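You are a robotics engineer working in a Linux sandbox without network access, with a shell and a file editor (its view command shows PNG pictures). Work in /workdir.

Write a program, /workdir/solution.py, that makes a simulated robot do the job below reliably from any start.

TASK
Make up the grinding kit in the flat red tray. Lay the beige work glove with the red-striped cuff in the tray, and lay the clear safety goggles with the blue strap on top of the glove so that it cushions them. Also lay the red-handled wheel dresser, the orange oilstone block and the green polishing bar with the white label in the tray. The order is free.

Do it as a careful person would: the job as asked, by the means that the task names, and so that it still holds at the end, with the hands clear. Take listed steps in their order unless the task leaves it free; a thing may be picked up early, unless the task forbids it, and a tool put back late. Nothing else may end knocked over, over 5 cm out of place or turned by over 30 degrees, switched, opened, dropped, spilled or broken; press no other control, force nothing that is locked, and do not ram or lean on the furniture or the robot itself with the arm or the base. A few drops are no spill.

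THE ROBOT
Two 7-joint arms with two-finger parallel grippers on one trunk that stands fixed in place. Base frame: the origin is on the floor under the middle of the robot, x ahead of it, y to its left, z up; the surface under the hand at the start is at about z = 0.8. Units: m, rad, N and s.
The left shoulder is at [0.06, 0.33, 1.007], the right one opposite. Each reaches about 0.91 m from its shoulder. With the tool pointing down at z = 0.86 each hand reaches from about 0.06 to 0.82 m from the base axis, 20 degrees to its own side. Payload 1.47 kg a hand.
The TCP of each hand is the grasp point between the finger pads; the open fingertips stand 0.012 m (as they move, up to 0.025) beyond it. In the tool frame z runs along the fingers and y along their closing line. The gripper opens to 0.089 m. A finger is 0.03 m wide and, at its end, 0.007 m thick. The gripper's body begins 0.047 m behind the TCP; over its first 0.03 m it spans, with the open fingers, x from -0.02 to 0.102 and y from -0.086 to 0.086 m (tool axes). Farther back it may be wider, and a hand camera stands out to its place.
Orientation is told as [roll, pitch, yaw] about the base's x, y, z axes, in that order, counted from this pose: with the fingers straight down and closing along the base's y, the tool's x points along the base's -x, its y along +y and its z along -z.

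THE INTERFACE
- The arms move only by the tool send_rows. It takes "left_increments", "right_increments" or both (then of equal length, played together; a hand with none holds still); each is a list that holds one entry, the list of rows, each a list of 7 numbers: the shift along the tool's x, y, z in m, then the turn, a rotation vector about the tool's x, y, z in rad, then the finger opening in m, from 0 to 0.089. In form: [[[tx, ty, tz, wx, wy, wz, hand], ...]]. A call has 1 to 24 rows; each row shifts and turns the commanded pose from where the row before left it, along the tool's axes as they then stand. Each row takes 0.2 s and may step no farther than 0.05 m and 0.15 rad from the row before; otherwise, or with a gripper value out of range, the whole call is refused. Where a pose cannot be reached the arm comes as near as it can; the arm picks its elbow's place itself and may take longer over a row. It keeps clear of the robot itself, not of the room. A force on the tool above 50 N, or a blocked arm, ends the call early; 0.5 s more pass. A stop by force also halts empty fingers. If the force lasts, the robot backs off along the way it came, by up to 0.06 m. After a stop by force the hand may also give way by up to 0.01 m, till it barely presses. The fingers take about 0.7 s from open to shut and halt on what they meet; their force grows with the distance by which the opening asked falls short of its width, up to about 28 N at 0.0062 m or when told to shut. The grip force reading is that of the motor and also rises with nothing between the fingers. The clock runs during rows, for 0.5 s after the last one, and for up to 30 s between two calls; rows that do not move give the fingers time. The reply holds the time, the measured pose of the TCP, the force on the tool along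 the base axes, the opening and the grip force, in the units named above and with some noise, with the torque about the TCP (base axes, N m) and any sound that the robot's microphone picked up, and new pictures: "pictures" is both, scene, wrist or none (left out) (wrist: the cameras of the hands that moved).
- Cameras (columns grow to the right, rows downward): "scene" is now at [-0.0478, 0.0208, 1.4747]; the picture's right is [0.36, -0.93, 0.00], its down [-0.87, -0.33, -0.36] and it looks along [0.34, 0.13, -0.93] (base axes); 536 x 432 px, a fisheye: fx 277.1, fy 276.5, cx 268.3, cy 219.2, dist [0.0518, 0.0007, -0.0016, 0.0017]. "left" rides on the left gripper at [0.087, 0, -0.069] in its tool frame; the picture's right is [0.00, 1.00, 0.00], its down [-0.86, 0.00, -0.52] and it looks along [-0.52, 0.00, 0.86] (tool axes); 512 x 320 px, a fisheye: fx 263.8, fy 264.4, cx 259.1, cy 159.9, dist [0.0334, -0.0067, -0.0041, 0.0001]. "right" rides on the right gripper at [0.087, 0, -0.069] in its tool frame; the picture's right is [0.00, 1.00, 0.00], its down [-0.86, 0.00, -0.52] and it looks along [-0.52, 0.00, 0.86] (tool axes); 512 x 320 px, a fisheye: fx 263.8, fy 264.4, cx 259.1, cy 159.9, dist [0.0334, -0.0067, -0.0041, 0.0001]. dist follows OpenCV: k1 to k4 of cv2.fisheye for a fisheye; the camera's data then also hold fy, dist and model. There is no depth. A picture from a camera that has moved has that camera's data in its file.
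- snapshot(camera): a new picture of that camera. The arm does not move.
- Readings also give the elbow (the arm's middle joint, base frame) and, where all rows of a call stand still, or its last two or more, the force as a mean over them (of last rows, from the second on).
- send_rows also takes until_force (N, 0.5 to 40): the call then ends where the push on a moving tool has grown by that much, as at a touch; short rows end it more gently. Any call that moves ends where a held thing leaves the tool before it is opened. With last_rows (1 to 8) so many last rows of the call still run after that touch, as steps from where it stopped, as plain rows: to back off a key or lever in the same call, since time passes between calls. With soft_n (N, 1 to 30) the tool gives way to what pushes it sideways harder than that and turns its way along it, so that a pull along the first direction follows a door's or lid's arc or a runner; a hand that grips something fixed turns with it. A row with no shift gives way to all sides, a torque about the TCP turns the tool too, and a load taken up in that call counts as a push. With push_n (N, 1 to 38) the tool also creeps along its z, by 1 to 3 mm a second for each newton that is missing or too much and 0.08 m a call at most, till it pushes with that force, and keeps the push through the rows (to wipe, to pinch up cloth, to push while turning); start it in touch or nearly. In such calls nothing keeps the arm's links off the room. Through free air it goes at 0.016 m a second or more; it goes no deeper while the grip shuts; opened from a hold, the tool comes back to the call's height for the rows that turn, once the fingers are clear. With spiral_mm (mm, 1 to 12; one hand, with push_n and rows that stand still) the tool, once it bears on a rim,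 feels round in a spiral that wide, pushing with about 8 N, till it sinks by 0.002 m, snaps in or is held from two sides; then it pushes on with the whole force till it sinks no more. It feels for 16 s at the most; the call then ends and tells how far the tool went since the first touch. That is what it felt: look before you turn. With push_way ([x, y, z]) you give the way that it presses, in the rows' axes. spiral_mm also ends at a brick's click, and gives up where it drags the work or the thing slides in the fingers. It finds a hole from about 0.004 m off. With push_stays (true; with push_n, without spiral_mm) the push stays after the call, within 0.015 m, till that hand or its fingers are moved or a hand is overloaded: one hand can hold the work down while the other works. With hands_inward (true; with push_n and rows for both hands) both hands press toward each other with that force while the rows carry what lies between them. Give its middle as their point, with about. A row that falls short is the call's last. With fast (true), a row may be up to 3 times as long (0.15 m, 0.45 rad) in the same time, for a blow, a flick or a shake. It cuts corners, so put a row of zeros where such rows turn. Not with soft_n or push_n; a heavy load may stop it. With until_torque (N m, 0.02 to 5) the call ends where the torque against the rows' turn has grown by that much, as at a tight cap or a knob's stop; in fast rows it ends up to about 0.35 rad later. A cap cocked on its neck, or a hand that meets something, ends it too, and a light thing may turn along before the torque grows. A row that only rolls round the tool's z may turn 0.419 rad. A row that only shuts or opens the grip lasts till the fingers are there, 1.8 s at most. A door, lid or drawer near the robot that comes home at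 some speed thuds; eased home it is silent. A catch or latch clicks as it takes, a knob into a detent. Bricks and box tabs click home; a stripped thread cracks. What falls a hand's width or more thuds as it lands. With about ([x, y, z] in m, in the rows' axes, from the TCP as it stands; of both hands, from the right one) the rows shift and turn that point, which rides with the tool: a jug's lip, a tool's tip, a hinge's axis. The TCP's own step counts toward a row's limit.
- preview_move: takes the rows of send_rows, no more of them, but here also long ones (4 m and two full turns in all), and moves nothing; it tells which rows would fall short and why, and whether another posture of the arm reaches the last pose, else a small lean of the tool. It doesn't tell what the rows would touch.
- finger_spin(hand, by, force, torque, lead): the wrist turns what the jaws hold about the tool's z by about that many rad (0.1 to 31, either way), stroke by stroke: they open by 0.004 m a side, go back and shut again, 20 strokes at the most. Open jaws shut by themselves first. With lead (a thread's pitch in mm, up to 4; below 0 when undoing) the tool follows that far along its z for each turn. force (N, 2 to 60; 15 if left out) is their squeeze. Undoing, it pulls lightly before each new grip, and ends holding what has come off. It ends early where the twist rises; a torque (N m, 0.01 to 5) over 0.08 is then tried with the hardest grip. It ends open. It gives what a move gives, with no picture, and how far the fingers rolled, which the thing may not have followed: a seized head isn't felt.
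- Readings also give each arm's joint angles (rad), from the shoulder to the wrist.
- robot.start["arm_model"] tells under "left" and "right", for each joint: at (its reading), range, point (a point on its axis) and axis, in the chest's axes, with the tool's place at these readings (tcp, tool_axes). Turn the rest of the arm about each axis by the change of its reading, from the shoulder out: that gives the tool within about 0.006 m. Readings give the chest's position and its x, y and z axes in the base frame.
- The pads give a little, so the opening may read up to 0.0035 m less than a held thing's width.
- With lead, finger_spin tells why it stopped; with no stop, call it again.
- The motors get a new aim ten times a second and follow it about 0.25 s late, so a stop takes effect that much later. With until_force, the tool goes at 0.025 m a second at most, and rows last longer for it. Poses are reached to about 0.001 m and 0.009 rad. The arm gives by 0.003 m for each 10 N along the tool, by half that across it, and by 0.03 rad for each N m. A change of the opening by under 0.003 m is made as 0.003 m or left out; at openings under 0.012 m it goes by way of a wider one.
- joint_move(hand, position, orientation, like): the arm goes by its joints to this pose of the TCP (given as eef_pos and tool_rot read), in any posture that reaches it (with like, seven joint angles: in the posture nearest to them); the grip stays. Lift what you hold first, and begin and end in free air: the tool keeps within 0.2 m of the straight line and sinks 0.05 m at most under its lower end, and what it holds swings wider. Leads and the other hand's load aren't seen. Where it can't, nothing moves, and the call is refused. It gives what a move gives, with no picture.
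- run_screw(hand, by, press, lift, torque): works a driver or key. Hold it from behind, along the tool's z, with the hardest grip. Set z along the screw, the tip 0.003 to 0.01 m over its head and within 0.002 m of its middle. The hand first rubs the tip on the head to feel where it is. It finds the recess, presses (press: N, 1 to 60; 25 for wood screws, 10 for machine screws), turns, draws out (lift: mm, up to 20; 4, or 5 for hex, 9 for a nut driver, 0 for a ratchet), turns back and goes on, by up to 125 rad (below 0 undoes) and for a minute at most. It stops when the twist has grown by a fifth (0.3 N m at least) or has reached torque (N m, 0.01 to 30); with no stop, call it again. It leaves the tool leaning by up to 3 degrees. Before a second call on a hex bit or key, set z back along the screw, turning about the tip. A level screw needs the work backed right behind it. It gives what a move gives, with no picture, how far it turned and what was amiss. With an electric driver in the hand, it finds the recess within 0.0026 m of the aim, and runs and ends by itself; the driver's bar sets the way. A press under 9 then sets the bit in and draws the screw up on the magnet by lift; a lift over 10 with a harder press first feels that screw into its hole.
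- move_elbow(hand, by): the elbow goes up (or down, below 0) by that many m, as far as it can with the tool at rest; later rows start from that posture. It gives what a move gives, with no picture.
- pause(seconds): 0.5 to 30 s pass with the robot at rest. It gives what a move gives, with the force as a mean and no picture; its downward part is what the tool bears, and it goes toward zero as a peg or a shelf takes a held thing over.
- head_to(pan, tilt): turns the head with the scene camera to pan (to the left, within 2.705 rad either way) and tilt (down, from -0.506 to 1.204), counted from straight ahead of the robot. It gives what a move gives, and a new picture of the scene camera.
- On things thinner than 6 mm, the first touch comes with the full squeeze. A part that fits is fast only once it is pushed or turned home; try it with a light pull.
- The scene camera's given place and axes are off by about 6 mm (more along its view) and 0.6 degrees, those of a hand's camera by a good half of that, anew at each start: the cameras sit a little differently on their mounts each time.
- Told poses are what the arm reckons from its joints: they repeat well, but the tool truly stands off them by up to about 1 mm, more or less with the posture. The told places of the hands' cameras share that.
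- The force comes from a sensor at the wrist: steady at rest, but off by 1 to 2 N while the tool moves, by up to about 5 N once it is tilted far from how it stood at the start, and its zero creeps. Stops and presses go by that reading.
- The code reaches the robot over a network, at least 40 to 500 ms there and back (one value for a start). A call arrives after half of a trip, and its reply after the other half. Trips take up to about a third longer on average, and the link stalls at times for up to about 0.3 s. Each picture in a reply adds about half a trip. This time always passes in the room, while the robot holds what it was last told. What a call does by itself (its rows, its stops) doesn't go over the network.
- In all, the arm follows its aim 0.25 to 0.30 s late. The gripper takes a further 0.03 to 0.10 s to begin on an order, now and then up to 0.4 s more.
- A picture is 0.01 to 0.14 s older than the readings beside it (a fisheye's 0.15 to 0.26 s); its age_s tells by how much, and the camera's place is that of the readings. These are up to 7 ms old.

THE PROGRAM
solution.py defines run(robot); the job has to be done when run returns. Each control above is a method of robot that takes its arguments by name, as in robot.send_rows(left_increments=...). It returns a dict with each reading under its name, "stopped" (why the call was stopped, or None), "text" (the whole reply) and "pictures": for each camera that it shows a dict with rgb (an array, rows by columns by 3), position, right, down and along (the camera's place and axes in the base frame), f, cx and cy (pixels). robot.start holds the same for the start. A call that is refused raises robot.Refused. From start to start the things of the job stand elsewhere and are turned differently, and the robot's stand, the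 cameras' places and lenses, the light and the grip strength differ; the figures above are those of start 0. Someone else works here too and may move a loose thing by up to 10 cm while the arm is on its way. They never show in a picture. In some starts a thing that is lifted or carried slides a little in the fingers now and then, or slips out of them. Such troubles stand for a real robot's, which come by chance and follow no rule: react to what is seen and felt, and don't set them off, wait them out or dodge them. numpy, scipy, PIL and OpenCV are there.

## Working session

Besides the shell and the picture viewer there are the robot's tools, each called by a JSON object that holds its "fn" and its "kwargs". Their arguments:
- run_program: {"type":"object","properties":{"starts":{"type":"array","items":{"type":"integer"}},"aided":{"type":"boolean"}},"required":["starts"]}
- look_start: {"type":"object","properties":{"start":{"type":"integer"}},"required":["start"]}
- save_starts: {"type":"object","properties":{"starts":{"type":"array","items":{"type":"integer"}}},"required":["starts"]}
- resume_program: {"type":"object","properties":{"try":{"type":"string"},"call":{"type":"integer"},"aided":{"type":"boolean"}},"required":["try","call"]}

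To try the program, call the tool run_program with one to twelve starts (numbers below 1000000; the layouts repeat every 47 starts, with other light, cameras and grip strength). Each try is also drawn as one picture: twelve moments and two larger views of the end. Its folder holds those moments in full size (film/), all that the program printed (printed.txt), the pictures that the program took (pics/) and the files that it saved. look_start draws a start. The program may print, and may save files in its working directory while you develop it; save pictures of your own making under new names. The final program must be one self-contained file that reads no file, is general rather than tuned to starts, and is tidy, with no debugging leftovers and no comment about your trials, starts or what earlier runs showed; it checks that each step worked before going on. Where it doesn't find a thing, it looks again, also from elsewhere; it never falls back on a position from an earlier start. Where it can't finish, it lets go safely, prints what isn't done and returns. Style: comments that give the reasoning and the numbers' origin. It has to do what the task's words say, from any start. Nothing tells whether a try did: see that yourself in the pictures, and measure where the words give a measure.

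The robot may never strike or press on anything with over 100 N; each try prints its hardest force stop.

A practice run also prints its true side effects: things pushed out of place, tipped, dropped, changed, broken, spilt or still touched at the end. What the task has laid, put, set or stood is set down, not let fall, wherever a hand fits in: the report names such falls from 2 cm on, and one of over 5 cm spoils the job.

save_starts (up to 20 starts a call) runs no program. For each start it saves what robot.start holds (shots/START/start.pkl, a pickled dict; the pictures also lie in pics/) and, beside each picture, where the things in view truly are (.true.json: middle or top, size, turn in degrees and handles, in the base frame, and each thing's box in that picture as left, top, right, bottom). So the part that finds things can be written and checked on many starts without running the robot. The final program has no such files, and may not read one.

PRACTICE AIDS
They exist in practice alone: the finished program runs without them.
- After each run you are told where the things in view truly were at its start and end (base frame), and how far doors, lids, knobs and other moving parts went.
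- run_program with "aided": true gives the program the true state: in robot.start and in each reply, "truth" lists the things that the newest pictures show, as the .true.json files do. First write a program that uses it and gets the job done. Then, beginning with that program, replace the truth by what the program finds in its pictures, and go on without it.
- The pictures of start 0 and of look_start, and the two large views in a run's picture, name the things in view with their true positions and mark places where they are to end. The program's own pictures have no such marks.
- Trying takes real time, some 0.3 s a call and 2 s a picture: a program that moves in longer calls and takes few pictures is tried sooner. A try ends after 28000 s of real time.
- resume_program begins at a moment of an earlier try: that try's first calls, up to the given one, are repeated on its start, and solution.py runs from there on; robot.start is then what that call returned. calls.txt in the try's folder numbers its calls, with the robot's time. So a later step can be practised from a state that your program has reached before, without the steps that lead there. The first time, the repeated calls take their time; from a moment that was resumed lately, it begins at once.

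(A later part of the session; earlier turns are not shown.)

```bash
cd /workdir/dev; cat src/b_see.py
```

```text
# ---------------------------------------------------------------------- seeing

# A part of a thing that shows in one colour: an upright prism.  Its outline is kept
# as points with their outward normals, and the heights of its lower and upper edge.
Part = namedtuple('Part', 'colour points normals heights')
EDGE_STEP = 0.006


def prism(colour, corners, heights=(), closed=True):
    """A Part from its corners (u, v) or (u, v, low, high), clockwise and in mm."""
    corners = np.array([(*corner, *heights)[:4] for corner in corners + corners[:closed]]) / 1000
    points, normals = [], []
    for a, b in zip(corners, corners[1:]):
        count = int(np.linalg.norm((b - a)[:2]) / EDGE_STEP) + 1
        points += [a + (b - a) * (i + 0.5) / count for i in range(count)]
        normals += [unit(np.array([a[1] - b[1], b[0] - a[0], 0]))] * count
    points = np.array(points)
    return Part(colour, points[:, :2] @ np.eye(2, 3), np.array(normals), points[:, 2:])


def box(back, front, half_width):
    return [(back, half_width), (front, half_width), (front, -half_width), (back, -half_width)]


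def mirrored(half):
    """A line of corners from the middle (u = 0) outwards, with its mirror image before it."""
    return [(-u, *rest) for u, *rest in half[:0:-1]] + half


# The outlines were fitted to hand-camera pictures from many sides.
MODEL = {
    'tray': [prism('red', box(-210, 210, 150), (0, 25))],
    # The leather alone, as the cuff is too like the tray; a second layer shows at the -v side.
    'glove': [prism('beige', [
        (-42, 64), (-8, 61), (15, 74), (51, 81), (62, 70), (55, 57), (111, 57), (120, 42), (107, 31),
        (123, 23), (124, 12), (112, 3), (119, -17), (109, -26), (98, -32), (104, -43),
        (96, -63, 1, 7), (-45, -64, 1, 7), (-45, -37, 1, 7), (-53, -33)], (19, 22))],
    # The strap, which sags towards its back, and the frame round the clear lens.
    'goggles': [
        prism('blue', mirrored([(0, 78, 2, 20), (26, 78, 2, 20), (55, 67, 9, 27), (76, 46, 16, 34),
                                (83, 19, 23, 41), (78, -6, 29, 47)])
              + mirrored([(0, 75, 2, 20), (25, 75, 2, 20), (53, 64, 9, 27), (73, 44, 16, 34),
                          (80, 19, 23, 41), (75, -6, 29, 47)])[::-1]),
        prism('pale', mirrored([(0, -39, 23, 72), (29, -34, 9, 72), (54, -22, 0, 64), (76, -4, 26, 48)])
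              + mirrored([(0, -80, 28, 76), (34, -75, 14, 75), (69, -53, 12, 69), (75, -35, 11, 54)])[::-1])],
    'bar': [prism('green', box(-60, 60, 17.5), (2, 28))],
    'stone': [prism('orange', box(-60, 60, 20), (1, 19))],
    'dresser': [prism('scarlet', box(-76, 59, 11), (6, 17)),
                prism('pale', box(59, 74, 18), (0, 23), closed=False)],
    'can': [prism('pale', [(31 * np.cos(a), -31 * np.sin(a)) for a in np.arange(16) * np.pi / 8], (0, 200))],
}
LOPSIDED = ('glove', 'goggles', 'dresser')      # the others look the same end for end
# The part of the bench plane that is searched, in cells of 4 mm: the bench and a margin.
CELL = 0.004
GROUND = np.stack(np.meshgrid(np.arange(0.16, 1.04, CELL), np.arange(-0.62, 1.0, CELL), BENCH),
                  -1)[:, :, 0]

# What a picture shows of a thing: its place, the share of its outline that is in
# view, the share of that which lies on a colour edge, and how far off it may be.
Sighting = namedtuple('Sighting', 'place shown match doubt')


# For each point of a silhouette: its normal, how far along that it goes with the thing's
# shift and turn, how far out the picture's edge lies, that edge's strength, and the fall
# in colour at the point itself (NaN out of view).
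Edges = namedtuple('Edges', 'points normals slopes misses weights falls')


def nudged(place, step):
    """A place after a small step: x, y, and a turn given as the way it makes at 60 mm."""
    return Place(place.x + step[0], place.y + step[1], wrap(place.yaw + step[2] / 0.06), place.z)


def ramp(value, zero, one):
    return np.clip((value - zero) / (one - zero), 0, 1)


class Picture:
    """A camera's picture as maps of how much each pixel has each of the things' colours."""

    def __init__(self, camera, mount=None, fingers=()):
        """camera: a picture as the robot gives it.  fingers: sets of points that hide things."""
        self.camera = camera
        self.aim(np.zeros(6) if mount is None else mount)
        rgb = cv2.GaussianBlur(np.asarray(camera['rgb'], np.float32), (0, 0), 0.7) + 4
        for points in fingers:
            hull = cv2.convexHull(self.pixels(points).round().astype(np.int32))
            hidden = cv2.fillConvexPoly(np.zeros(rgb.shape[:2], np.uint8), hull, 1)
            rgb[cv2.dilate(hidden, np.ones((21, 21))) > 0] = np.nan
        # Colour ratios do not change with the light's strength; the grey bench shows its cast.
        ratios = np.log(rgb[..., ::2] / rgb[..., 1:2])
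        bench = self.sample(ratios, GROUND[70:340:3, 65:170:3]).reshape(-1, 2)
        grey = bench[abs(bench).max(1) < 0.25]
        r, b = np.moveaxis(ratios - np.median(np.vstack([grey, np.zeros((50, 2))]), 0), -1, 0)
        light = np.log(rgb.max(-1))
        lit = ramp(light, 3.4, 4.2)     # in the dark, grain makes any colour
        red = ramp(b, -0.33, -0.18)
        colourless = ramp(np.hypot(r, b), 0.26, 0.14)
        green = lit * ramp(np.minimum(-r, -b), 0.08, 0.24)
        span = int(0.1 * camera['f'] / (self.eye[2] - BENCH))       # the label is within 50 mm
        beside_green = cv2.dilate(np.nan_to_num(green), np.ones((span, span)))
        self.colours = {
            'red': red * ramp(r, 0.1, 0.35) * ramp(light, 3.0, 3.6),
            'scarlet': red * ramp(r, 0.62, 0.98) * ramp(light, 4.2, 4.8),
            'orange': lit * ramp(r, 0.22, 0.45) * ramp(-b, 0.18, 0.36),
            'beige': (ramp(light, 4.0, 4.9) * ramp(-b, 0.07, 0.17)
                      * ramp(r, 0.36, 0.22) * ramp(r, -0.03, 0.05)),
            'green': np.maximum(green, beside_green * colourless * ramp(light, 4.8, 5.1)),
            'blue': lit * ramp(b, 0.03, 0.2),
            'pale': colourless * ramp(light, 3.9, 5.3),
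        }

    def aim(self, mount):
        """Set the camera's pose: as told, plus the mount's shift and turn in its own axes."""
        told = np.array([self.camera[axis] for axis in ('right', 'down', 'along')]).T
        self.eye = self.camera['position'] + told @ mount[:3]
        self.axes = told @ Rotation.from_rotvec(mount[3:]).as_matrix()

    def pixels(self, points):
        """Where points appear, by OpenCV's fisheye model."""
        c = self.camera
        x, y, z = np.moveaxis((points - self.eye) @ self.axes, -1, 0)
        radius = np.hypot(x, y) + 1e-9
        angle = np.minimum(np.arctan2(radius, z), 1.5)
        scale = angle * np.polyval([*c['dist'][::-1], 1], angle ** 2) / radius
        return np.stack([c['cx'] + c['f'] * scale * x, c['cy'] + c['fy'] * scale * y], -1)

    def sample(self, image, points):
        """An image's values at a grid of points; NaN where they are not in view."""
        return cv2.remap(image.astype(np.float32), self.pixels(points).astype(np.float32), None,
                         cv2.INTER_LINEAR, borderValue=(np.nan,) * 4)

    def guesses(self, name):
        """The likeliest places for a thing: a template of it is slid over the bench's plane."""
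        layers = []
        for part in MODEL[name]:
            low, high = part.heights.mean(0)
            # A tall thing's picture is smeared over the plane: it is taken slice by slice.
            for height in np.linspace(low, high, 3) if high - low > 0.1 else [(low + high) / 2]:
                ground = self.sample(self.colours[part.colour], GROUND + height * UP)
                layers.append((part, np.nan_to_num(ground)))
        half = int(np.hypot(*SIZE[name][:2]) / 2 / CELL) + 12
        yaws = np.arange(1 if name == 'can' else 36 if name in LOPSIDED else 18) * np.pi / 18
        scores = np.zeros((len(yaws), *GROUND.shape[:2]), np.float32)
        for (i, yaw), (part, ground) in itertools.product(enumerate(yaws), layers):
            corners = ((part.points @ rot(UP, yaw).T)[:, :2] / CELL + half).round().astype(np.int32)
            inside = cv2.fillPoly(np.zeros((2 * half + 1,) * 2, np.float32), [corners], 1)
            around = cv2.dilate(inside, np.ones((21, 21))) - inside
            scores[i] += cv2.filter2D(ground, -1, inside / inside.sum() - around / around.sum())
        found = []
        while len(found) < 3 and scores.max() > 0.15 * len(layers):
            i, row, column = np.unravel_index(scores.argmax(), scores.shape)
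            found.append(Place(*GROUND[row, column, :2], wrap(yaws[i]), BENCH))
            scores[np.ix_(abs(wrap(yaws - yaws[i])) < 0.6, abs(GROUND[:, 0, 1] - found[-1].y) < 0.05,
                          abs(GROUND[0, :, 0] - found[-1].x) < 0.05)] = 0
        return found

    def silhouette(self, part, place):
        """Points on a part's outline as the camera sees it, and their level outward normals."""
        points, normals = to_base(place, part.points), part.normals @ rot(UP, place.yaw).T
        # A side that faces the camera shows its lower edge, the others their upper one.
        facing = ((self.eye - points) * normals).sum(1) > 0
        rows = [(points + np.outer(np.where(facing, *part.heights.T), UP), normals)]
        for i in np.flatnonzero(facing != np.roll(facing, 1)):      # the upright edges between
            across = np.cross(unit(points[i] - self.eye), UP)
            heights = np.arange(*part.heights[i] + [0.015, -0.015], EDGE_STEP / np.linalg.norm(across))
            across = unit(across) * np.sign(across @ (normals[i] + normals[i - 1]))
            rows.append(((points[i] + points[i - 1]) / 2 + np.outer(heights, UP),
                         np.tile(across, (len(heights), 1))))
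        return [np.vstack(column) for column in zip(*rows)]

    def edges(self, name, place, reach):
        """Look along a thing's silhouette for edges of its colours, about `reach` to each side."""
        pixel = max(np.linalg.norm(self.eye - to_base(place, [0, 0, 0])) / self.camera['f'], 0.0012)
        reach = max(reach, pixel)
        half = int(2 * reach / pixel) + 3
        offsets, rows = np.arange(-half, half + 1) * pixel, []
        for part in MODEL[name]:
            points, normals = self.silhouette(part, place)
            colour = self.sample(self.colours[part.colour],
                                 points[:, None] + offsets[:, None] * normals[:, None])
            rows.append((points, normals, colour[:, :-4] - colour[:, 4:]))  # its fall over 4 pixels
        points, normals, falls = (np.vstack(column) for column in zip(*rows))
        offsets = offsets[2:-2]
        pulls = np.maximum(np.nan_to_num(falls), 0) ** 2 * np.exp(-(offsets / reach) ** 2 / 2)
        levers = np.cross(points - [place.x, place.y, 0], normals)[:, 2]
        return Edges(points, normals, np.c_[normals[:, :2], levers / 0.06],
                     pulls @ offsets / (pulls.sum(1) + 1e-6), np.sqrt(pulls.max(1)),
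                     falls[:, half - 3:half].max(1))

    def fit(self, name, place, places):
        """Shift and turn a thing's model till its silhouette lies on the picture's edges."""
        for reach in np.geomspace(0.016, 0.002, 10):
            place = place._replace(z=foot_height(name, place, places))
            edges = self.edges(name, place, reach)
            stiffness = edges.slopes.T * edges.weights @ edges.slopes + 0.3 * np.eye(3)
            place = nudged(place, np.linalg.solve(stiffness, edges.slopes.T * edges.weights @ edges.misses))
        shown = np.isfinite(edges.falls)
        match = ramp(edges.falls[shown], 0.1, 0.4).sum() / max(shown.sum(), 1)
        # The camera's place is off by about a hundredth of the distance, and more at a slant.
        sight = self.eye - to_base(place, [0, 0, 0])
        doubt = 0.01 * sight @ sight / sight[2] + 0.01 * np.trace(np.linalg.inv(stiffness)[:2, :2])
        if name in places and name not in LOPSIDED:     # keep its ends as they were called
            place = place._replace(yaw=places[name].yaw + wrap(2 * (place.yaw - places[name].yaw)) / 2)
        return Sighting(place, shown.mean(), match, doubt)

    def find(self, name, places, least=0.5):
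        """The best sighting of a thing, or None.  Its last place is believed more readily.

        least: the match asked for.  A thing that lies flat and in full view gives about 0.9.
        """
        sightings = [self.fit(name, guess, places) for guess in self.guesses(name)]
        sightings = [s for s in sightings if s.shown > 0.7 and s.match > least + 0.1]
        if name in places:
            again = self.fit(name, places[name], places)
            if again.shown > 0.25 and again.match > least:
                sightings.append(again._replace(match=again.match + 0.02))
        return max([s for s in sightings if s.doubt < 0.035],
                   key=lambda s: s.shown * (s.match - least + 0.1), default=None)


def foot_height(name, place, places):
    """The height of what a thing at this place rests on."""
    if name != 'tray':
        for under, half, top in (('glove', (0.125, 0.07), SIZE['glove'][2]),
                                 ('tray', TRAY_ROOM, TRAY_FLOOR - BENCH)):
            if under in places and under != name:
                if (abs(to_own(places[under], [place.x, place.y, 0])[:2]) < half).all():
                    return places[under].z + top
    return BENCH


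def mount_error(pictures, tray):
    """A hand camera's true shift and turn, from its pictures of the tray at several headings.

    The mount's error turns with the hand and the tray does not, so one least-squares
    fit of all the edges tells them apart.  It also allows for blur widening the tray.
    """
    mount = np.zeros(6)
    for reach in (0.012, 0.006, 0.003, 0.002):
        rows = []
        for picture in pictures:
            picture.aim(mount)
            points, normals, slopes, misses, weights, _ = picture.edges('tray', tray, reach)
            rays = points - picture.eye
            # How far a measured edge goes along its normal as its ray is shifted.
            drift = normals - np.outer((normals * rays).sum(1) / rays[:, 2], UP)
            width = np.linalg.norm(rays, axis=1) * np.linalg.norm(drift, axis=1)
            row = np.c_[-drift @ picture.axes, np.cross(drift, rays) @ picture.axes, slopes, width, misses]
            rows.append(weights[:, None] * row / 0.002)     # an edge is good to 2 mm
        # What the pictures leave open stays small: the mount is good to 3 mm and 0.3 degrees.
        usual = np.repeat([0.003, 0.005], 3)
        rows = np.vstack(rows + [np.c_[np.diag(1 / usual), np.zeros((6, 4)), -mount / usual]])
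        step = np.linalg.lstsq(rows[:, :-1], rows[:, -1], rcond=None)[0]
        mount, tray = mount + step[:6], nudged(tray, step[6:9])
    return mount
```

```bash
cd /workdir/dev; cat src/c_plan.py
```

```text
# ------------------------------------------------------------ grips and plans

# What the pads close on: its middle in the thing's own axes, its thickness, and
# the height down to which the fingertips go.  The goggles are taken by the frame,
# one finger inside the strap and above the nose piece.
Hold = namedtuple('Hold', 'middle width floor')
HOLD = {
    'bar': Hold((0, 0, 0.016), 0.035, 0.004),
    'stone': Hold((0, 0, 0.011), 0.040, 0.003),
    'dresser': Hold((0.012, 0, 0.012), 0.023, 0.003),
    'goggles': Hold((0, -0.055, 0.062), 0.046, 0.029),
    'glove': Hold((0.094, -0.034, 0.0255), 0.030, 0.003),   # the inner pad's spot, see pinching
}
PITCHES = (0, 0.15, 0.3, 0.45, 0.6)
# Rolling lifts one finger, so the lower the thing, the less it may roll.
ROLL_LIMIT = {'bar': 0.34, 'stone': 0.18, 'dresser': 0.18, 'goggles': 0.3}
CARRY = 0.045       # loads travel this high: over the 25 mm rim, and a slip is no long fall
EASE = 0.007        # each finger backs off this far to let go between other things

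GLOVE_SLANT = 0.155
GLOVE_SAG = 0.070   # how far the pinched glove's loose side hangs down when it is lifted
# Let down out of a pinch, the glove unfolds and ends a little off: the hand aims this far off.
GLOVE_AIM = Place(0.022, 0.017, 0.2, 0)
# For sliding a thing: the opening, and the u and v at which the fingertips may press.
# Set wide apart they can also turn the glove.
PRESS = {'glove': (0.07, (-0.015, -0.045, 0.015, -0.08, 0.05), (0, -0.035, 0.035)),
         **dict.fromkeys(TOOLS, (0.015, (0, -0.02, 0.02, -0.04, 0.04), (0, -0.008, 0.008)))}

# pick: the tool's pose in the thing's own axes; hold: the same for setting it down;
# spot: where it goes, in the axes of the tray (goggles: of the glove; a slide: of the
# base); steps: see pinching.
Plan = namedtuple('Plan', 'cost hand opening pick hold spot steps', defaults=(None,))


def hover_height(name):
    """How far over its grip a hand has its fingertips 18 mm clear of the thing."""
    return SIZE[name][2] + 0.018 - HOLD[name].floor


def grip_pose(hold, axes, opening, shift=0.0):
    """The tool aimed at the hold's middle (plus a shift along u), its lowest tip at the floor."""
    tips = np.vstack([finger_points(w)[:12] for w in (opening, hold.width)])
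    lowest = (axes[..., 2, :] @ tips.T).min(-1)
    depth = (hold.floor - hold.middle[2] - lowest) / axes[..., 2, 2]
    return hold.middle + np.multiply.outer(shift, EX) + depth[..., None] * axes[..., 2], axes


def best_picks(name, hand, places):
    """The cheapest way to pick a thing up, for each camera side, pitch and grip point.

    These stay the same till it is set down.  For the farthest spots a tool is held
    30 mm off its middle.  Far things that lie across the arm also need some roll,
    or jaws that come askew and turn the thing as they shut.
    """
    hold, obstacles = HOLD[name], blocks(places, [name])
    rolls = ROLL_LIMIT[name] * np.linspace(-1, 1, 5)
    skews = (0, -0.2, 0.2, -0.4, 0.4) if name in TOOLS else (0,)
    leans = [(pitch, 0) for pitch in PITCHES] + [(PITCHES[-1], 0.03)] * (name in TOOLS)
    towards, pitches, shifts = np.array([(side, pitch, -back * np.cos(side)) for side in (0, np.pi)
                                         for pitch, back in leans]).T[..., None]
    best = [Plan(np.inf, hand, 0, None, None, None)] * len(towards)
    for skew, slack in itertools.product(skews, (0.03, 0.018)):
        opening = min(WIDEST, hold.width / np.cos(skew) + 0.045 * abs(np.tan(skew)) + slack)
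        picks = grip_pose(hold, tool_axes(towards + skew, pitches, rolls), opening, shifts)
        poses = pose_at(places[name], picks)
        swept = np.vstack([finger_points(w)[:12] for w in np.linspace(hold.width, opening, 4)])
        costs = (np.maximum(effort(hand, poses, opening, obstacles),
                            effort(hand, raised(poses, hover_height(name)), opening, obstacles))
                 + NEVER * (clearance(carried(swept, poses), obstacles) < 0.002)
                 + 3 * pitches ** 2 + 2 * (rolls / ROLL_LIMIT[name]) ** 2 + 80 * abs(shifts)
                 + 5 * abs(skew) + 1.0 * (slack < 0.02))
        for i, j in enumerate(costs.argmin(1)):
            if costs[i, j] < best[i].cost:
                level = tool_axes(towards[i, 0], pitches[i, 0], rolls[j] / 2)
                best[i] = Plan(costs[i, j], hand, opening, (picks[0][i, j], picks[1][i, j]),
                               grip_pose(hold, level, hold.width, shifts[i, 0]), None)
    return [plan for plan in best if plan.cost < NEVER]


def poses_over(under, spots, hold):
    """Tool poses in the base frame that bring a held thing to each of many spots."""
    turns = rot(UP, spots[:, 2])
    return pose_at(under, (spots[:, [0, 1, 3]] + turns @ hold[0], turns @ hold[1]))


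def turning(hand, a, b):
    """A small cost for twisting the wrist between two poses."""
    return 0.3 * abs(posture(hand, a)[3] - posture(hand, b)[3])


def footprints(name, spots):
    """Half sizes, along the tray's axes, of a tool at the spots and of the fingers on it."""
    halves = np.array([np.array(SIZE[name][:2]) / 2, [0.05, HOLD[name].width / 2 + EASE + 0.011]])
    across = abs(np.sin(spots[:, 2])) > 0.5
    return np.where(across[:, None, None], halves[:, ::-1], halves)


def tool_options(name, hands, places):
    """All spots in the tray that a tool can be brought to: spots, costs and plans."""
    tray = places['tray']
    grid = itertools.product(np.arange(-0.18, 0.181, 0.012), np.arange(-0.108, 0.109, 0.009),
                             np.arange(4) * np.pi / 2, [TRAY_FLOOR - BENCH])
    spots = np.array(list(grid))
    wall_gap = (TRAY_ROOM - abs(spots[:, :2]) - footprints(name, spots).max(1)).min(1)
    spots, wall_gap = spots[wall_gap > 0.003], wall_gap[wall_gap > 0.003]
    plans = [plan for hand in hands for plan in best_picks(name, hand, places)]
    if not plans:
        return spots[:0], np.zeros(0), []
    costs = []
    for plan in plans:
        poses = raised(poses_over(tray, spots, plan.hold), CARRY)
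        costs.append(plan.cost + strain(plan.hand, poses)
                     + turning(plan.hand, pose_at(places[name], plan.pick), poses))
    which, costs = np.argmin(costs, 0), np.min(costs, 0) + crowding(wall_gap)
    # A tool fills the same room end for end: keep the cheaper way round.
    order = np.argsort(costs)
    rooms = np.round(np.c_[spots[order, :2], abs(np.sin(spots[order, 2]))], 4) + 0.0
    keep = order[np.unique(rooms, axis=0, return_index=True)[1]]
    keep = keep[costs[keep] < NEVER]
    return spots[keep], costs[keep], [plans[i] for i in which[keep]]


def share_out(options, places, waiting):
    """Spots for up to three tools together: the whole cost, and each one's plan.

    options: tool_options by name.  waiting: what will have left its present place.
    """
    obstacles = blocks(places, ['tray', *waiting])
    short = {}
    for name, (spots, costs, plans) in options.items():
        fingers = finger_points(HOLD[name].width + 2 * EASE)[12:18] * [3, 1, 0]
        points = np.vstack([outline(name), fingers])
        points = carried(points, poses_over(places['tray'], spots, (np.zeros(3), np.eye(3))))
        costs = costs + crowding(clearance(points, obstacles))
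        # The cheapest spot of each 24 x 18 mm cell keeps the joint search small.
        order = np.argsort(costs)
        cells = np.c_[np.floor(spots[order, :2] / [0.024, 0.018] + 0.25),
                      abs(np.sin(spots[order, 2])) > 0.5]
        keep = order[np.sort(np.unique(cells, axis=0, return_index=True)[1])][:160]
        keep = keep[costs[keep] < NEVER]
        if len(keep):
            short[name] = spots[keep], costs[keep], [plans[i] for i in keep]
    names = list(short)
    total = np.zeros([len(short[name][0]) for name in names], np.float32)

    def spread(values, *axes):
        return values.reshape([n if i in axes else 1 for i, n in enumerate(total.shape)])

    for i, name in enumerate(names):
        total += spread(short[name][1], i)
    for (i, a), (j, b) in itertools.combinations(enumerate(names), 2):
        offset = abs(short[a][0][:, None, :2] - short[b][0][None, :, :2])
        size_a, size_b = footprints(a, short[a][0]), footprints(b, short[b][0])
        gaps = [(offset - size_a[:, None, m] - size_b[None, :, n]).max(-1)
                for m, n in ((0, 0), (0, 1), (1, 0))]   # both are never held at once
        total += spread(crowding(np.min(gaps, 0)), i, j)
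    best = np.unravel_index(total.argmin(), total.shape)
    chosen = {name: short[name][2][k]._replace(spot=Place(*short[name][0][k]))
              for name, k in zip(names, best)}
    return float(total[best]) + NEVER * (len(options) - len(names)), chosen


def plan_tool(name, hands, places, waiting):
    """A plan for one tool that leaves room for the others that are still waiting."""
    options = {tool: tool_options(tool, HANDS, places) for tool in waiting
               if tool in TOOLS and tool in places}
    options[name] = tool_options(name, hands, places)
    cost, chosen = share_out(options, places, [name, *waiting])
    if cost >= NEVER:
        cost, chosen = share_out({name: options[name]}, places, [name])
    return chosen.get(name)


def plan_goggles(hands, places):
    """The goggles go on the glove's middle, best with strap and frame along its length."""
    yaws = np.arange(24) * np.pi / 12
    spots = np.array([(u - 0.012 * np.sin(yaw) * abs(np.cos(yaw)), 0.012 * np.cos(yaw) ** 3, yaw,
                       SIZE['glove'][2]) for u in (0, -0.025, 0.025) for yaw in yaws])
    obstacles, best = blocks(places, ['goggles']), None
    for plan in [plan for hand in hands for plan in best_picks('goggles', hand, places)]:
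        poses = poses_over(places['glove'], spots, plan.hold)
        costs = (plan.cost + effort(plan.hand, raised(poses, 0.04), plan.opening, obstacles)
                 + turning(plan.hand, pose_at(places['goggles'], plan.pick), poses)
                 + 2 * np.cos(spots[:, 2]) ** 2 + 40 * abs(spots[:, 0]))
        if costs.min() < (best.cost if best else NEVER):
            best = plan._replace(cost=costs.min(), spot=Place(*spots[costs.argmin()]))
    return best


def pinching(towards, pitch, shift=0.0):
    """How the fingers pinch the glove up: (position, axes, opening) steps in its own axes.

    The glove is a flat slab, too wide for the jaws, that bends along two lines 27 mm
    to each side of its middle.  Only at its fingers' end can one pad stand beside the
    edge while the other rests on top, beyond both lines.  That pad stays; the outer
    one slides towards it along the bench and raises the glove into a ridge.
    """
    inner, _, floor = HOLD['glove']
    corner = 0.015 * abs(np.sin(pitch)) * UP    # a pitched fingertip stands on one corner
    steps = []
    for opening in np.arange(WIDEST, 0.05, -0.004):
        lean = rot(UP, -GLOVE_SLANT) @ rot(EX, -np.arcsin((inner[2] - floor) / opening))
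        axes = lean @ tool_axes(towards, pitch)
        position = inner + shift * EX + corner + opening / 2 * lean[:, 1] - overhang(opening) * axes[:, 2]
        steps.append((position, axes, opening))
    return steps


def draping(hold):
    """Tool poses, in the axes of the glove as aimed, that let the hanging glove down flat.

    Its loose side lands first, on edge; the hand then draws away from it while it
    sinks, so that this side trails behind and is not folded under.
    """
    slope = np.array([0, -0.08, GLOVE_SAG - 0.01])
    return [(hold[0] + offset, hold[1]) for offset in (slope + CARRY * UP, slope, 0 * slope)]


def wall_gaps(name, spots):
    """How far inside the tray's walls a thing lies at each of many spots."""
    points = outline(name) @ np.swapaxes(rot(UP, spots[:, 2]), 1, 2)
    return (TRAY_ROOM - abs(points[..., :2] + spots[:, None, :2])).min((1, 2))


def plan_glove(hands, places):
    """How to pinch the glove and where to let it down: well inside, as it lands inexactly."""
    glove, tray, obstacles = places['glove'], places['tray'], blocks(places, ['glove'])
    if glove.z > TRAY_FLOOR + 0.005:    # the pinch needs it flat
        return None
    grid = itertools.product((0, -0.025, 0.025, -0.045, 0.045), (0, -0.02, 0.02), (0, np.pi),
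                             (0, -0.2, 0.2, -0.4, 0.4))
    spots = np.array([(u, v, end + skew, TRAY_FLOOR - BENCH) for u, v, end, skew in grid])
    aims = np.array([place_on(Place(*spot), GLOVE_AIM) for spot in spots])
    # The loose side lands 115 mm to the side of the aim.
    landing = np.array([to_base(Place(*aim), [(-0.135, -0.115, 0), (0.11, -0.115, 0)]) for aim in aims])
    fit = (2 * penalty(wall_gaps('glove', spots), 0.04, -0.005)
           + penalty((TRAY_ROOM - abs(landing[..., :2])).min((1, 2)), 0.02, -0.04)
           + 2 * abs(np.sin(spots[:, 2])))
    best = None
    # With the camera over the glove (towards = pi) the pads get little of it if they pitch.
    for hand, (towards, pitch) in itertools.product(hands, [(0, 0), (0, 0.15), (np.pi, 0), (np.pi, 0.15)]):
        steps = pinching(towards, pitch)
        # The fingers come down with the outer one 10 mm clear of the thumb's flank.
        aside = rot(UP, -GLOVE_SLANT) @ (0.026 * EY)
        pick, last = (steps[0][0] + aside, steps[0][1]), pose_at(glove, steps[-1])
        pushing = pose_at(glove, (np.linspace(pick[0], steps[0][0], 3), pick[1]))
        picking = max(effort(hand, pushing, WIDEST, obstacles).max(),
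                      effort(hand, raised(pushing, hover_height('glove')), WIDEST, obstacles)[0],
                      effort(hand, last, steps[-1][2], obstacles),
                      effort(hand, raised(last, GLOVE_SAG + CARRY), 0.03, obstacles))
        # For a far tray the hand may lean further, or let the cuff touch down first.
        for lean, dip in itertools.product((0, 0.2), (0, 0.2)):
            axes = rot(EX, -lean) @ rot(EY, -dip) @ steps[-1][1]
            hold = steps[-1][0] + overhang(0.03) * (steps[-1][1] - axes)[:, 2], axes
            way = [poses_over(tray, aims, pose) for pose in draping(hold)]
            costs = (picking + np.max([effort(hand, poses, 0.05, obstacles) for poses in way], 0)
                     + fit + turning(hand, last, way[0])
                     + 10 * pitch ** 2 + 5 * lean + 8 * dip + 0.5 * (towards > 0))
            if costs.min() < (best.cost if best else NEVER):
                best = Plan(costs.min(), hand, WIDEST, pick, hold, Place(*spots[costs.argmin()]), steps)
    return best


def plan_slide(name, places, target):
    """How two fingertips, pressed on a thing, can slide it to a place; None if they cannot."""
    (opening, *spots), top, here = PRESS[name], SIZE[name][2], places[name]
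    towards, pitches, us, vs = np.array(list(itertools.product(
        np.arange(16) * np.pi / 8, PITCHES, *spots))).T
    middles = np.c_[us, vs, 0 * us]
    positions, axes = grip_pose(Hold((0, 0, top), opening, top), tool_axes(towards, pitches), opening)
    presses, obstacles = (positions + middles, axes), blocks(places, [name])
    # Both fingertips stay on the thing and never pass over another.  One that lies
    # across something is pressed far from that, where it rests on the ground.
    tips = middles[:, None] + [[-0.5], [0.5]] * (opening * axes[:, None, :, 1])
    paths = np.linspace(*(to_base(place._replace(z=BENCH), tips) for place in (here, target)), 20)
    gaps = clearance(paths, obstacles).min(0)
    choice = (NEVER * (abs(tips[..., :2]) > np.array(SIZE[name][:2]) * 0.4 + 0.004).any((1, 2))
              + (4 if here.z > target.z + 0.01 else 0.5) * penalty(gaps, 0.1, 0.004)
              + 3 * pitches ** 2 + 30 * np.hypot(us - us[0], 2 * vs) + 0.5 * np.cos(towards) ** 2)
    start, end, best = pose_at(here, presses), pose_at(target, presses), None
    for hand in HANDS:
        costs = (np.max([effort(hand, poses, opening, obstacles)
                         for poses in (start, raised(start, 0.03), end, raised(end, 0.03))], 0)
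                 + turning(hand, start, end) + choice + 1.5 * (hand == 'right'))  # the left is at hand
        i = costs.argmin()
        if costs[i] < (best.cost if best else NEVER):
            best = Plan(costs[i], hand, opening, (presses[0][i], axes[i]), None, target)
    return best


def plan_freeing(name, places, area):
    """A slide that takes a thing off or away from what keeps the fingers from gripping it."""
    here, others = places[name], blocks(places, [name])
    ways, turns = ((np.arange(0.03, 0.2, 0.03), np.arange(-3, 4) * 0.35) if name == 'glove'
                   else (np.arange(0.015, 0.1, 0.015), (0, -0.4, 0.4)))
    moves = np.array([(way * np.cos(a), way * np.sin(a), turn)
                      for a in np.arange(16) * np.pi / 8 for way in ways for turn in turns])
    stages = [here[:3] + share * moves for share in (0, 0.25, 0.5, 0.75, 1)]
    shapes = np.array([carried(outline(name, 0.005), (stage * [1, 1, 0] + BENCH * UP, rot(UP, stage[:, 2])))
                       for stage in stages])
    # On its way it is not to meet what it does not touch already.
    untouched = [block for block in others if clearance(shapes[0, 0], [block]) > 0.006]
    costs = (3 * penalty(clearance(shapes[-1], others), 0.04, 0.003)
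             + NEVER * (clearance(shapes, untouched).min(0) < 0.002)
             + penalty(outside(area, stages[-1]), -0.04, 0.0)
             + 20 * np.hypot(*moves.T[:2]) + 2 * abs(moves[:, 2]))
    plans = []
    for i in np.argsort(costs)[:40]:
        target = Place(*stages[-1][i], BENCH)
        target = target._replace(z=foot_height(name, target, {'tray': places['tray']}))
        plan = plan_slide(name, places, target) if costs[i] < NEVER and len(plans) < 6 else None
        if plan:
            layout = {**places, name: target}
            grips = [plan_glove(HANDS, layout)] if name == 'glove' else [
                pick for hand in HANDS for pick in best_picks(name, hand, layout)]
            after = min([grip.cost for grip in grips if grip], default=20)
            plans.append(plan._replace(cost=plan.cost + costs[i] + after))
    return min(plans, key=lambda plan: plan.cost, default=None)


def plan_arranging(places, waiting):
    """Where to slide the glove so that the other things find room; None if it may stay."""
    tray, glove = places['tray'], places['glove']
    tools = [name for name in waiting if name in TOOLS and name in places]
    options = {name: tool_options(name, HANDS, places) for name in tools}

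    def cramp(place):
        layout = {**places, 'glove': place}
        goggles = plan_goggles(HANDS, layout) if 'goggles' in waiting and 'goggles' in places else None
        return min(share_out(options, layout, tools)[0], 100) + (goggles.cost if goggles else 50)

    here = Place(*to_own(tray, [glove.x, glove.y, 0])[:2], wrap(glove.yaw - tray.yaw), 0)
    inside = wall_gaps('glove', np.array([here]))[0] > 0.003
    best, best_cost = None, cramp(glove) - 4 if inside else np.inf      # sliding has to pay
    corner = TRAY_ROOM - np.array(SIZE['glove'][:2]) / 2 - 0.016
    for u, v in itertools.product((-corner[0], 0, corner[0]), (-corner[1], 0, corner[1])):
        target = place_on(tray, Place(u, v, np.pi * (abs(here.yaw) > np.pi / 2), TRAY_FLOOR - BENCH))
        plan = plan_slide('glove', places, target)
        in_the_way = blocks(places, ['tray', 'glove'])
        if plan and clearance(to_base(target, outline('glove')), in_the_way) > 0:
            cost = plan.cost + cramp(target) + 20 * apart(glove, target)
            if cost < best_cost:
                best, best_cost = plan, cost
    return best
```

```bash
cd /workdir/dev; cat src/d_job.py
```

```text
# --------------------------------------------------------------------- the job

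# Parked out to the sides, the arms hide nothing of the bench from the head camera.
PARKING = {'left': np.array([0.17, 0.62, 1.12]), 'right': np.array([0.17, -0.62, 1.12])}
ELBOW_UP = [-1.2, -0.5, 0.0, 2.2, 0.0, 1.4, 0.0]    # joint angles near that pose, for both arms
TOUCH = 3.0         # N; a moving tool's force reading is off by up to 2 N
VIEW_DISTANCE = {'tray': 0.42, 'glove': 0.34, 'goggles': 0.28}      # 0.24 for the tools
ATTEMPTS = 8        # for each thing


class Job:
    def __init__(self, robot):
        self.robot = robot
        self.readings = dict(robot.start)
        self.opening = dict.fromkeys(HANDS, WIDEST)     # as last asked for
        self.parked = set()
        self.mounts = {}        # each hand camera's error, see mount_error
        self.places = {}        # where each thing was last seen
        self.doubts = {}        # how far off each place that was seen may be
        self.area = None        # where the bench is known to be, see spanned
        self.laid = set()       # what has been set down gently and not dropped since
        self.fumbled = set()    # what the fingers failed to get hold of where it lies

    # ---- moving

    def call(self, control, **arguments):
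        reply = getattr(self.robot, control)(**arguments)
        self.readings.update(reply)
        return reply

    def pose(self, hand):
        turn = Rotation.from_euler('xyz', self.readings[hand + '_tool_rot']).as_matrix()
        return np.array(self.readings[hand + '_eef_pos']), turn @ ZERO_TURN

    def width(self, hand):
        return self.readings[hand + '_width']

    def play(self, hand, poses, **options):
        """One call through (position, axes, opening) steps; gives why it stopped, or None."""
        rows = [[*(a[1].T @ (b[0] - a[0])), *Rotation.from_matrix(a[1].T @ b[1]).as_rotvec(),
                 min(b[2], WIDEST)] for a, b in zip(poses, poses[1:])]
        self.opening[hand] = rows[-1][6]
        self.parked.discard(hand)
        rows = np.array(rows).tolist()
        return self.call('send_rows', **{hand + '_increments': [rows]}, **options)['stopped']

    def follow(self, hand, poses, step=0.045, opening=None, **options):
        """Move through the poses, by at most `step` a row; gives why it stopped, or None."""
        opening = self.opening[hand] if opening is None else opening
        steps = []
        for a, b in zip([self.pose(hand), *poses], poses):
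            angle = Rotation.from_matrix(a[1].T @ b[1]).magnitude()
            count = int(max(np.linalg.norm(b[0] - a[0]) / step, angle / 0.135)) + 1
            steps += zip(*between(a, b, np.arange(1, count + 1) / count), [opening] * count)
        for first in range(0, len(steps), 24):
            # Later calls go on from the commanded pose, which the step before names.
            before = steps[first - 1] if first else self.pose(hand)
            stopped = self.play(hand, [before, *steps[first:first + 24]], **options)
            if stopped:
                return stopped
        return None

    def reach(self, hand, poses, **options):
        """Follow an empty hand's way to its end.

        Coming off a thing that the fingers only touched stops a call as if it had been lost.
        """
        for _ in range(3):
            stopped = self.follow(hand, poses, **options)
            if not stopped or 'left the tool' not in stopped:
                break
            here = self.pose(hand)[0]
            poses = poses[int(np.argmin([np.linalg.norm(p[0] - here) for p in poses])):]
        if stopped or np.linalg.norm(self.pose(hand)[0] - poses[-1][0]) > 0.012:
            raise Setback(f'the {hand} hand did not get where it was sent ({stopped})')

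    def press_along(self, hand, goal, force, rows):
        """Move level to a pose's place and heading, pressing downwards all the way."""
        start = self.pose(hand)
        shares = np.r_[np.zeros(5), np.linspace(0, 1, rows + 1)]    # the push builds up first
        way = between(start, (goal[0] * [1, 1, 0] + start[0] * UP, goal[1]), shares)
        self.play(hand, [(*pose, self.opening[hand]) for pose in zip(*way)],
                  push_n=force, push_way=(-UP @ start[1]).tolist())

    def set_fingers(self, hand, opening):
        here = self.pose(hand)
        self.play(hand, [here, (*here, opening)])

    def travel(self, hand, goal, opening=WIDEST):
        """Bring an empty hand to a pose, past all the things."""
        widest = max(opening, self.opening[hand])
        way, _ = route(hand, self.pose(hand), goal, widest, blocks(self.places))
        self.reach(hand, way, opening=opening)

    def lower(self, hand, goal, beyond=0.0):
        """Go to a pose and on downwards till a touch; gives how far above the pose it ended."""
        for _ in range(3):
            stopped = self.follow(hand, [raised(goal, -beyond)], step=0.005, until_force=TOUCH)
            if not stopped or 'left the tool' not in stopped:
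                break
        return self.pose(hand)[0][2] - goal[0][2]

    def rise(self, hand, by):
        """Draw an empty hand up out of the things, and back a little where it is stretched."""
        position, axes = self.pose(hand)
        back = unit((SHOULDER[hand] - position) * [1, 1, 0])
        excess = max(0.0, posture(hand, (position + by * UP, axes))[1] - 0.64)
        self.reach(hand, [(position + by * UP + excess * back, axes)], step=0.02)

    def park(self, hand):
        """Take an arm aside, and give it a posture with room in every joint."""
        if hand in self.parked:
            return
        goal = PARKING[hand], tool_axes(heading(PARKING[hand] - SHOULDER[hand]))
        turn = Rotation.from_matrix(goal[1] @ ZERO_TURN).as_euler('xyz')
        for near in (self.pose(hand)[0][2] < 1.0, True):    # from low down a joint move may sink into things
            if near:
                self.travel(hand, goal)
            with contextlib.suppress(self.robot.Refused):
                self.call('joint_move', hand=hand, position=goal[0].tolist(),
                          orientation=turn.tolist(), like=ELBOW_UP)
                break
        self.parked.add(hand)

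    # ---- looking

    def photograph(self, hand):
        self.call('pause', seconds=0.5)     # a picture is up to 0.26 s old: let the arm settle
        camera = self.call('snapshot', camera=hand)['pictures'][hand]
        points = finger_points(self.width(hand))
        fingers = [carried(points[side * points[:, 1] > 0], self.pose(hand)) for side in (-1, 1)]
        return Picture(camera, self.mounts.get(hand), fingers)

    def note(self, picture, sought=None):
        """Bring the places up to date; gives the names of what the picture shows.

        A look from afar does not overrule a closer one, unless the thing has plainly moved.
        sought: what the picture was aimed at.  It is accepted even if it lies askew.
        """
        seen = set()
        for name in SIZE:
            old = self.places.get(name)
            sighting = picture.find(name, self.places, 0.3 if name == sought else 0.5)
            if not sighting:
                continue
            seen.add(name)
            place = sighting.place
            if (sighting.doubt < max(0.008, 1.3 * self.doubts.get(old, 1))
                    or apart(old, place) > 3 * sighting.doubt):
                if name in ORDER:       # the places are kept in the order in which things came to lie
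                    below = dict(itertools.takewhile(lambda item: item[0] != name, self.places.items()))
                    place = place._replace(z=perch(name, place, below))
                self.places[name], self.doubts[place] = place, sighting.doubt
        return seen

    def survey(self):
        for hand in HANDS:
            self.park(hand)
        self.call('head_to', pan=0.2, tilt=0.85)    # this takes in the whole bench
        self.call('pause', seconds=0.5)
        self.note(Picture(self.call('snapshot', camera='scene')['pictures']['scene']))

    def view(self, hand, place, distance, towards=None):
        """A hand camera's picture of a place; towards: a heading for the hand's camera side."""
        self.park(other(hand))
        axes = tool_axes(heading(self.pose(hand)[1][:, 0]) if towards is None else towards)
        target = to_base(place, 0.012 * UP)
        self.travel(hand, lookout(hand, target, axes, distance, blocks(self.places)))
        return self.photograph(hand)

    def locate(self, name):
        """A thing's place.  If unknown, it is looked for from the head, then from each hand."""
        if name not in self.places:
            self.survey()
        for x, y in ((0.6, 0.0), (0.7, 0.45), (0.4, 0.4), (0.7, -0.35), (0.4, -0.3)):
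            if name not in self.places:
                self.note(self.view(HANDS[y < 0], Place(x, y, 0, BENCH), 0.45))
        if name not in self.places:
            raise Setback(f'the {name} is not to be seen')
        return self.places[name]

    def inspect(self, hand, name, towards=None):
        """Measure a thing from close by; gives the names of all that the picture showed."""
        for _ in range(3):
            place = self.locate(name)
            seen = self.note(self.view(hand, place, VIEW_DISTANCE.get(name, 0.24), towards), name)
            if name not in seen:
                del self.places[name]
            elif np.hypot(self.places[name].x - place.x, self.places[name].y - place.y) < 0.05:
                return seen
        raise Setback(f'the {name} is not to be seen from close by')

    def calibrate(self, hand):
        """Find a hand camera's error, which is 5 mm at the bench, from three looks at the tray."""
        for _ in range(2):
            tray = self.locate('tray')
            outwards = heading(to_base(tray, 0 * UP) - SHOULDER[hand])
            pictures = [self.view(hand, tray, VIEW_DISTANCE['tray'], outwards + turn)
                        for turn in (1.5, 0, -1.5)]
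            trays = [picture.find('tray', self.places) for picture in pictures]
            if all(trays) and all(apart(t.place, trays[1].place) < 0.03 for t in trays):    # it lay still
                self.mounts[hand] = mount_error(pictures, trays[1].place)
            for picture in pictures:
                self.note(picture)
            if hand in self.mounts:
                return

    # ---- one thing

    def lies_well(self, name):
        """Whether a thing, as last seen, lies where the task wants it."""
        under = 'glove' if name == 'goggles' else 'tray'
        if not (name in self.places and under in self.places):
            return False
        place = self.places[name]
        if name == 'goggles':       # the frame and the strap's back both stand on the glove
            feet = to_own(self.places['glove'], to_base(place, [(0, -0.045, 0), (0, 0.04, 0)]))
            return self.lies_well('glove') and (abs(feet[:, :2]) < [0.115, 0.062]).all()
        points = to_own(self.places['tray'], to_base(place, outline(name)))
        return place.z < TRAY_FLOOR + 0.005 and (abs(points[:, :2]) < TRAY_ROOM + 0.004).all()

    def waiting(self, but=None):
        """What is still to be laid.  A thing that fell into the tray is laid anew."""
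        return [name for name in ORDER
                if name != but and not (name in self.laid and self.lies_well(name))]

    def plan(self, name, hands=HANDS):
        self.locate(name)
        self.locate('glove' if name == 'goggles' else 'tray')
        if name == 'glove':
            return plan_glove(hands, self.places)
        if name == 'goggles':
            return plan_goggles(hands, self.places)
        return plan_tool(name, hands, self.places, self.waiting(name))

    def approach(self, name):
        """Measure a thing, plan, and bring the open hand over it; None if there is no plan.

        Someone may move the thing meanwhile, so a last look has to show it still there.
        That look is too close to measure by; if it is in doubt, the thing is measured anew.
        """
        plan, before = self.plan(name), None
        for _ in range(4):
            if plan:
                self.inspect(plan.hand, name, heading(pose_at(self.places[name], plan.pick)[1][:, 0]))
            else:
                self.inspect(nearer_hand(self.places[name]), name)
            plan, place = self.plan(name), self.places[name]
            if plan is None:
                return None
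            self.park(other(plan.hand))
            self.travel(plan.hand, raised(pose_at(place, plan.pick), hover_height(name)), plan.opening)
            sighting = self.photograph(plan.hand).find(name, self.places)
            if any(witness and apart(witness, place) < 0.012
                   for witness in (sighting and sighting.place, before)):
                return plan
            before = place
        raise Setback(f'the {name} does not stay where it was seen')

    def holds(self, hand, name):
        """Whether the fingers stand about as far apart as the thing is thick."""
        return -0.012 < self.width(hand) - HOLD[name].width < 0.022

    def descend(self, name, plan, beyond=0.0):
        """Sink the open fingers to their first pose at a thing; gives how far above it they ended."""
        hand, pose = plan.hand, pose_at(self.places[name], plan.pick)
        above = pose[0] * [1, 1, 0] + self.pose(hand)[0] * UP, pose[1]
        if np.linalg.norm(above[0] - self.pose(hand)[0]) > 0.004:
            self.reach(hand, [above])
        short = self.lower(hand, pose, beyond)
        if short > 0.007:
            self.fumbled.add(name)
            raise Setback(f'the fingers met something above the {name}')
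        return short

    def grip(self, name, hand):
        self.laid.discard(name)
        self.set_fingers(hand, 0.0)
        if not self.holds(hand, name):
            self.fumbled.add(name)
            raise Setback(f'the fingers did not close on the {name}')

    def haul(self, name, hand, poses, **options):
        """Move a held thing; gives why the move stopped, or None."""
        stopped = self.follow(hand, poses, **options)
        if not self.holds(hand, name):
            self.places[name] = Place(*self.pose(hand)[0][:2], 0, BENCH)    # to be looked for here
            raise Setback(f'the {name} slipped out of the fingers')
        return stopped

    def carry(self, name, hand, goal, load):
        """Carry a held thing to a pose.  load: its points, measured from the TCP.

        A thing may slide down in the fingers, which shows in their opening, and it
        would then drag along whatever it meets.  So the way is gone in short
        stretches, by touch near other things, and higher after any sign of a slide.
        """
        obstacles, first = blocks(self.places, [name]), self.pose(hand)

        def load_at(pose):
            return load @ rot(UP, heading(pose[1][:, 0]) - heading(first[1][:, 0])).T

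        for higher in (0.0, 0.02, 0.04):
            start, width = raised(self.pose(hand), min(higher, 0.02)), self.width(hand)
            way, _ = route(hand, start, raised(goal, higher), width, obstacles, load_at(start), self.area)
            near = [clearance(pose[0] + load_at(pose) - CARRY * UP, obstacles) < 0.03 for pose in way]
            for i in range(0, len(way), 3):
                options = {'until_force': TOUCH} if any(near[i:i + 3]) else {}
                stopped = self.haul(name, hand, way[i:i + 3], step=0.032, **options)
                if stopped or (higher < 0.04 and abs(self.width(hand) - width) > 0.0012):
                    break
            else:
                return
        raise Setback(f'the way with the {name} is barred')

    def move_thing(self, name, plan):
        """Take a tool or the goggles to the planned spot and set it down by touch."""
        hand, place = plan.hand, self.places[name]
        # A thing that lies across another is somewhere between that one's top and the ground:
        # the fingers sink as far as they can, and leave room for their tips' swing.
        spare = place.z - foot_height(name, place, self.places)
        higher = self.descend(name, plan, beyond=spare) + spare
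        if higher > 0.003:
            swing = overhang(HOLD[name].width) - overhang(plan.opening) + 0.002
            self.reach(hand, [raised(self.pose(hand), swing)])
        self.grip(name, hand)
        load = to_base(place, outline(name)) - self.pose(hand)[0]
        del self.places[name]
        self.haul(name, hand, [raised(self.pose(hand), CARRY)], step=0.012)
        target = place_on(self.places['glove' if name == 'goggles' else 'tray'], plan.spot)
        goal = pose_at(target, plan.hold)
        self.carry(name, hand, raised(goal, BENCH + CARRY + higher - target.z), load)
        self.lower(hand, goal, beyond=0.004)
        held = self.holds(hand, name)
        self.set_fingers(hand, min(WIDEST, max(self.width(hand), HOLD[name].width) + 2 * EASE))
        self.places[name] = target
        self.rise(hand, hover_height(name))
        if not held:
            raise Setback(f'the {name} slipped out as it was set down')

    def pinch_glove(self, plan):
        """Come down astride the glove's edge, push up to it, and pinch the glove into a ridge."""
        hand, glove = plan.hand, self.places['glove']
        clear = self.descend('glove', plan, beyond=0.008) + 0.003
        self.laid.discard('glove')
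        self.reach(hand, [raised(pose_at(glove, pose), clear) for pose in (plan.pick, plan.steps[0])],
                   step=0.004)
        # 8 N keeps the glove under the inner fingertip; four still rows let that push build up.
        steps = plan.steps
        for _ in range(3):
            if len(steps) > 2:
                self.play(hand, [steps[0]] * 4 + steps, push_n=8)
                steps = [step for step in steps if step[2] < self.width(hand) + 0.002]
        self.grip('glove', hand)

    def move_glove(self, plan):
        """Lift the glove by a pinch and drape it over the planned spot."""
        hand, glove = plan.hand, self.places['glove']
        self.pinch_glove(plan)
        # It hangs narrower than it lay, and may swing its cuff by 10 degrees.
        hanging = outline('glove') * [1, 0.9, 0] - 0.005 * EY - GLOVE_SAG * UP
        load = to_base(glove, hanging) - self.pose(hand)[0]
        del self.places['glove']
        self.haul('glove', hand, [raised(self.pose(hand), GLOVE_SAG + CARRY)], step=0.012)
        target = place_on(self.places['tray'], plan.spot)
        above, landed, down = (pose_at(place_on(target, GLOVE_AIM), pose) for pose in draping(plan.hold))
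        self.carry('glove', hand, above, load)
        self.haul('glove', hand, [landed], step=0.01, until_force=TOUCH)
        # A push of 10 N sinks the hand about as fast as the glove unfolds, and spreads it flat.
        self.press_along(hand, down, 10, 19)
        self.lower(hand, down)
        held = self.holds(hand, 'glove')
        self.set_fingers(hand, 0.07)
        self.places['glove'] = target
        self.rise(hand, 0.08)
        if not held:
            raise Setback('the glove slipped out as it was laid down')

    def slide(self, name, plan):
        """Press two fingertips on a thing and slide it to the planned place."""
        hand, place = plan.hand, self.places[name]
        start, end = pose_at(place, plan.pick), pose_at(plan.spot, plan.pick)
        self.park(other(hand))
        self.travel(hand, raised(start, 0.045), plan.opening)
        self.lower(hand, start, beyond=place.z - BENCH + 0.005)
        # 6 N is several times a thing's weight, which is enough for the pads to take it along.
        self.press_along(hand, end, 6, int(np.clip(apart(place, plan.spot) / 0.006, 4, 19)))
        self.places[name] = plan.spot
        self.rise(hand, 0.04)

    def free(self, name):
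        """Slide a thing to where it can be gripped."""
        self.fumbled.discard(name)
        self.inspect(nearer_hand(self.locate(name)), name)
        self.locate('tray')
        plan = plan_freeing(name, self.places, self.area) if name in PRESS else None
        if plan is None:
            raise Setback(f'there is no way to grip or to slide the {name}')
        self.laid.discard(name)
        self.slide(name, plan)

    def arrange_glove(self):
        """Slide the glove aside till it lies wholly inside and leaves room for the rest."""
        for _ in range(3):
            plan = plan_arranging(self.places, self.waiting('glove'))
            if plan is None:
                return
            self.slide('glove', plan)
            self.review(plan.hand)

    def review(self, hand):
        """Look into the tray; what was laid there and does not show gets a look of its own."""
        unseen = self.laid - self.inspect(hand, 'tray')
        for name in unseen - ({'glove'} if 'goggles' in self.laid else set()):  # they hide it
            self.inspect(hand, name)

    def put(self, name):
        """One attempt at one thing, ending with a look at how it lies."""
        plan = None if name in self.fumbled & set(PRESS) else self.approach(name)
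        if plan is None and not self.lies_well(name):
            return self.free(name)
        if plan and name == 'glove':
            self.move_glove(plan)
        elif plan:
            self.move_thing(name, plan)
        self.laid.add(name)
        self.fumbled.discard(name)
        self.review(plan.hand if plan else nearer_hand(self.places[name]))
        if name == 'glove':
            self.arrange_glove()

    def let_go(self):
        """After a setback: set down whatever a hand still holds, and get the hands clear."""
        for hand in set(HANDS) - self.parked:
            position, axes = self.pose(hand)
            if self.opening[hand] == 0 and self.width(hand) > 0.008:
                self.lower(hand, (position * [1, 1, 0] + (BENCH + 0.027) * UP, axes))
            if self.opening[hand] == 0:
                self.set_fingers(hand, min(WIDEST, self.width(hand) + 2 * EASE))
            for _ in range(3):
                if self.pose(hand)[0][2] < BENCH + 0.1:
                    position, axes = self.pose(hand)
                    self.follow(hand, [(position * [1, 1, 0] + (BENCH + 0.11) * UP, axes)], step=0.02)

    def attempt(self, step, *arguments):
        try:
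            step(*arguments)
        except (Setback, self.robot.Refused) as setback:
            print(f'Setback: {setback}')
            self.let_go()

    def work(self):
        """Do what is not done yet, till a last look with the arms parked finds nothing to do."""
        self.attempt(self.survey)
        for hand in ('right', 'left'):
            self.attempt(self.calibrate, hand)
        if 'tray' not in self.places:
            return
        self.area = spanned(self.places)
        attempts, surveyed = dict.fromkeys(ORDER, ATTEMPTS), False
        while True:
            due = [name for name in self.waiting()
                   if attempts[name] and (name != 'goggles' or self.lies_well('glove'))]
            if due:
                attempts[due[0]] -= 1
                self.attempt(self.put, due[0])
            elif surveyed:
                return
            else:
                self.attempt(self.survey)
            surveyed = not due


def run(robot):
    job = Job(robot)
    job.work()
    missing = [name for name in ORDER if not job.lies_well(name)]
    print('Not done: ' + ', '.join(missing) if missing else 'The kit is made up.')
```

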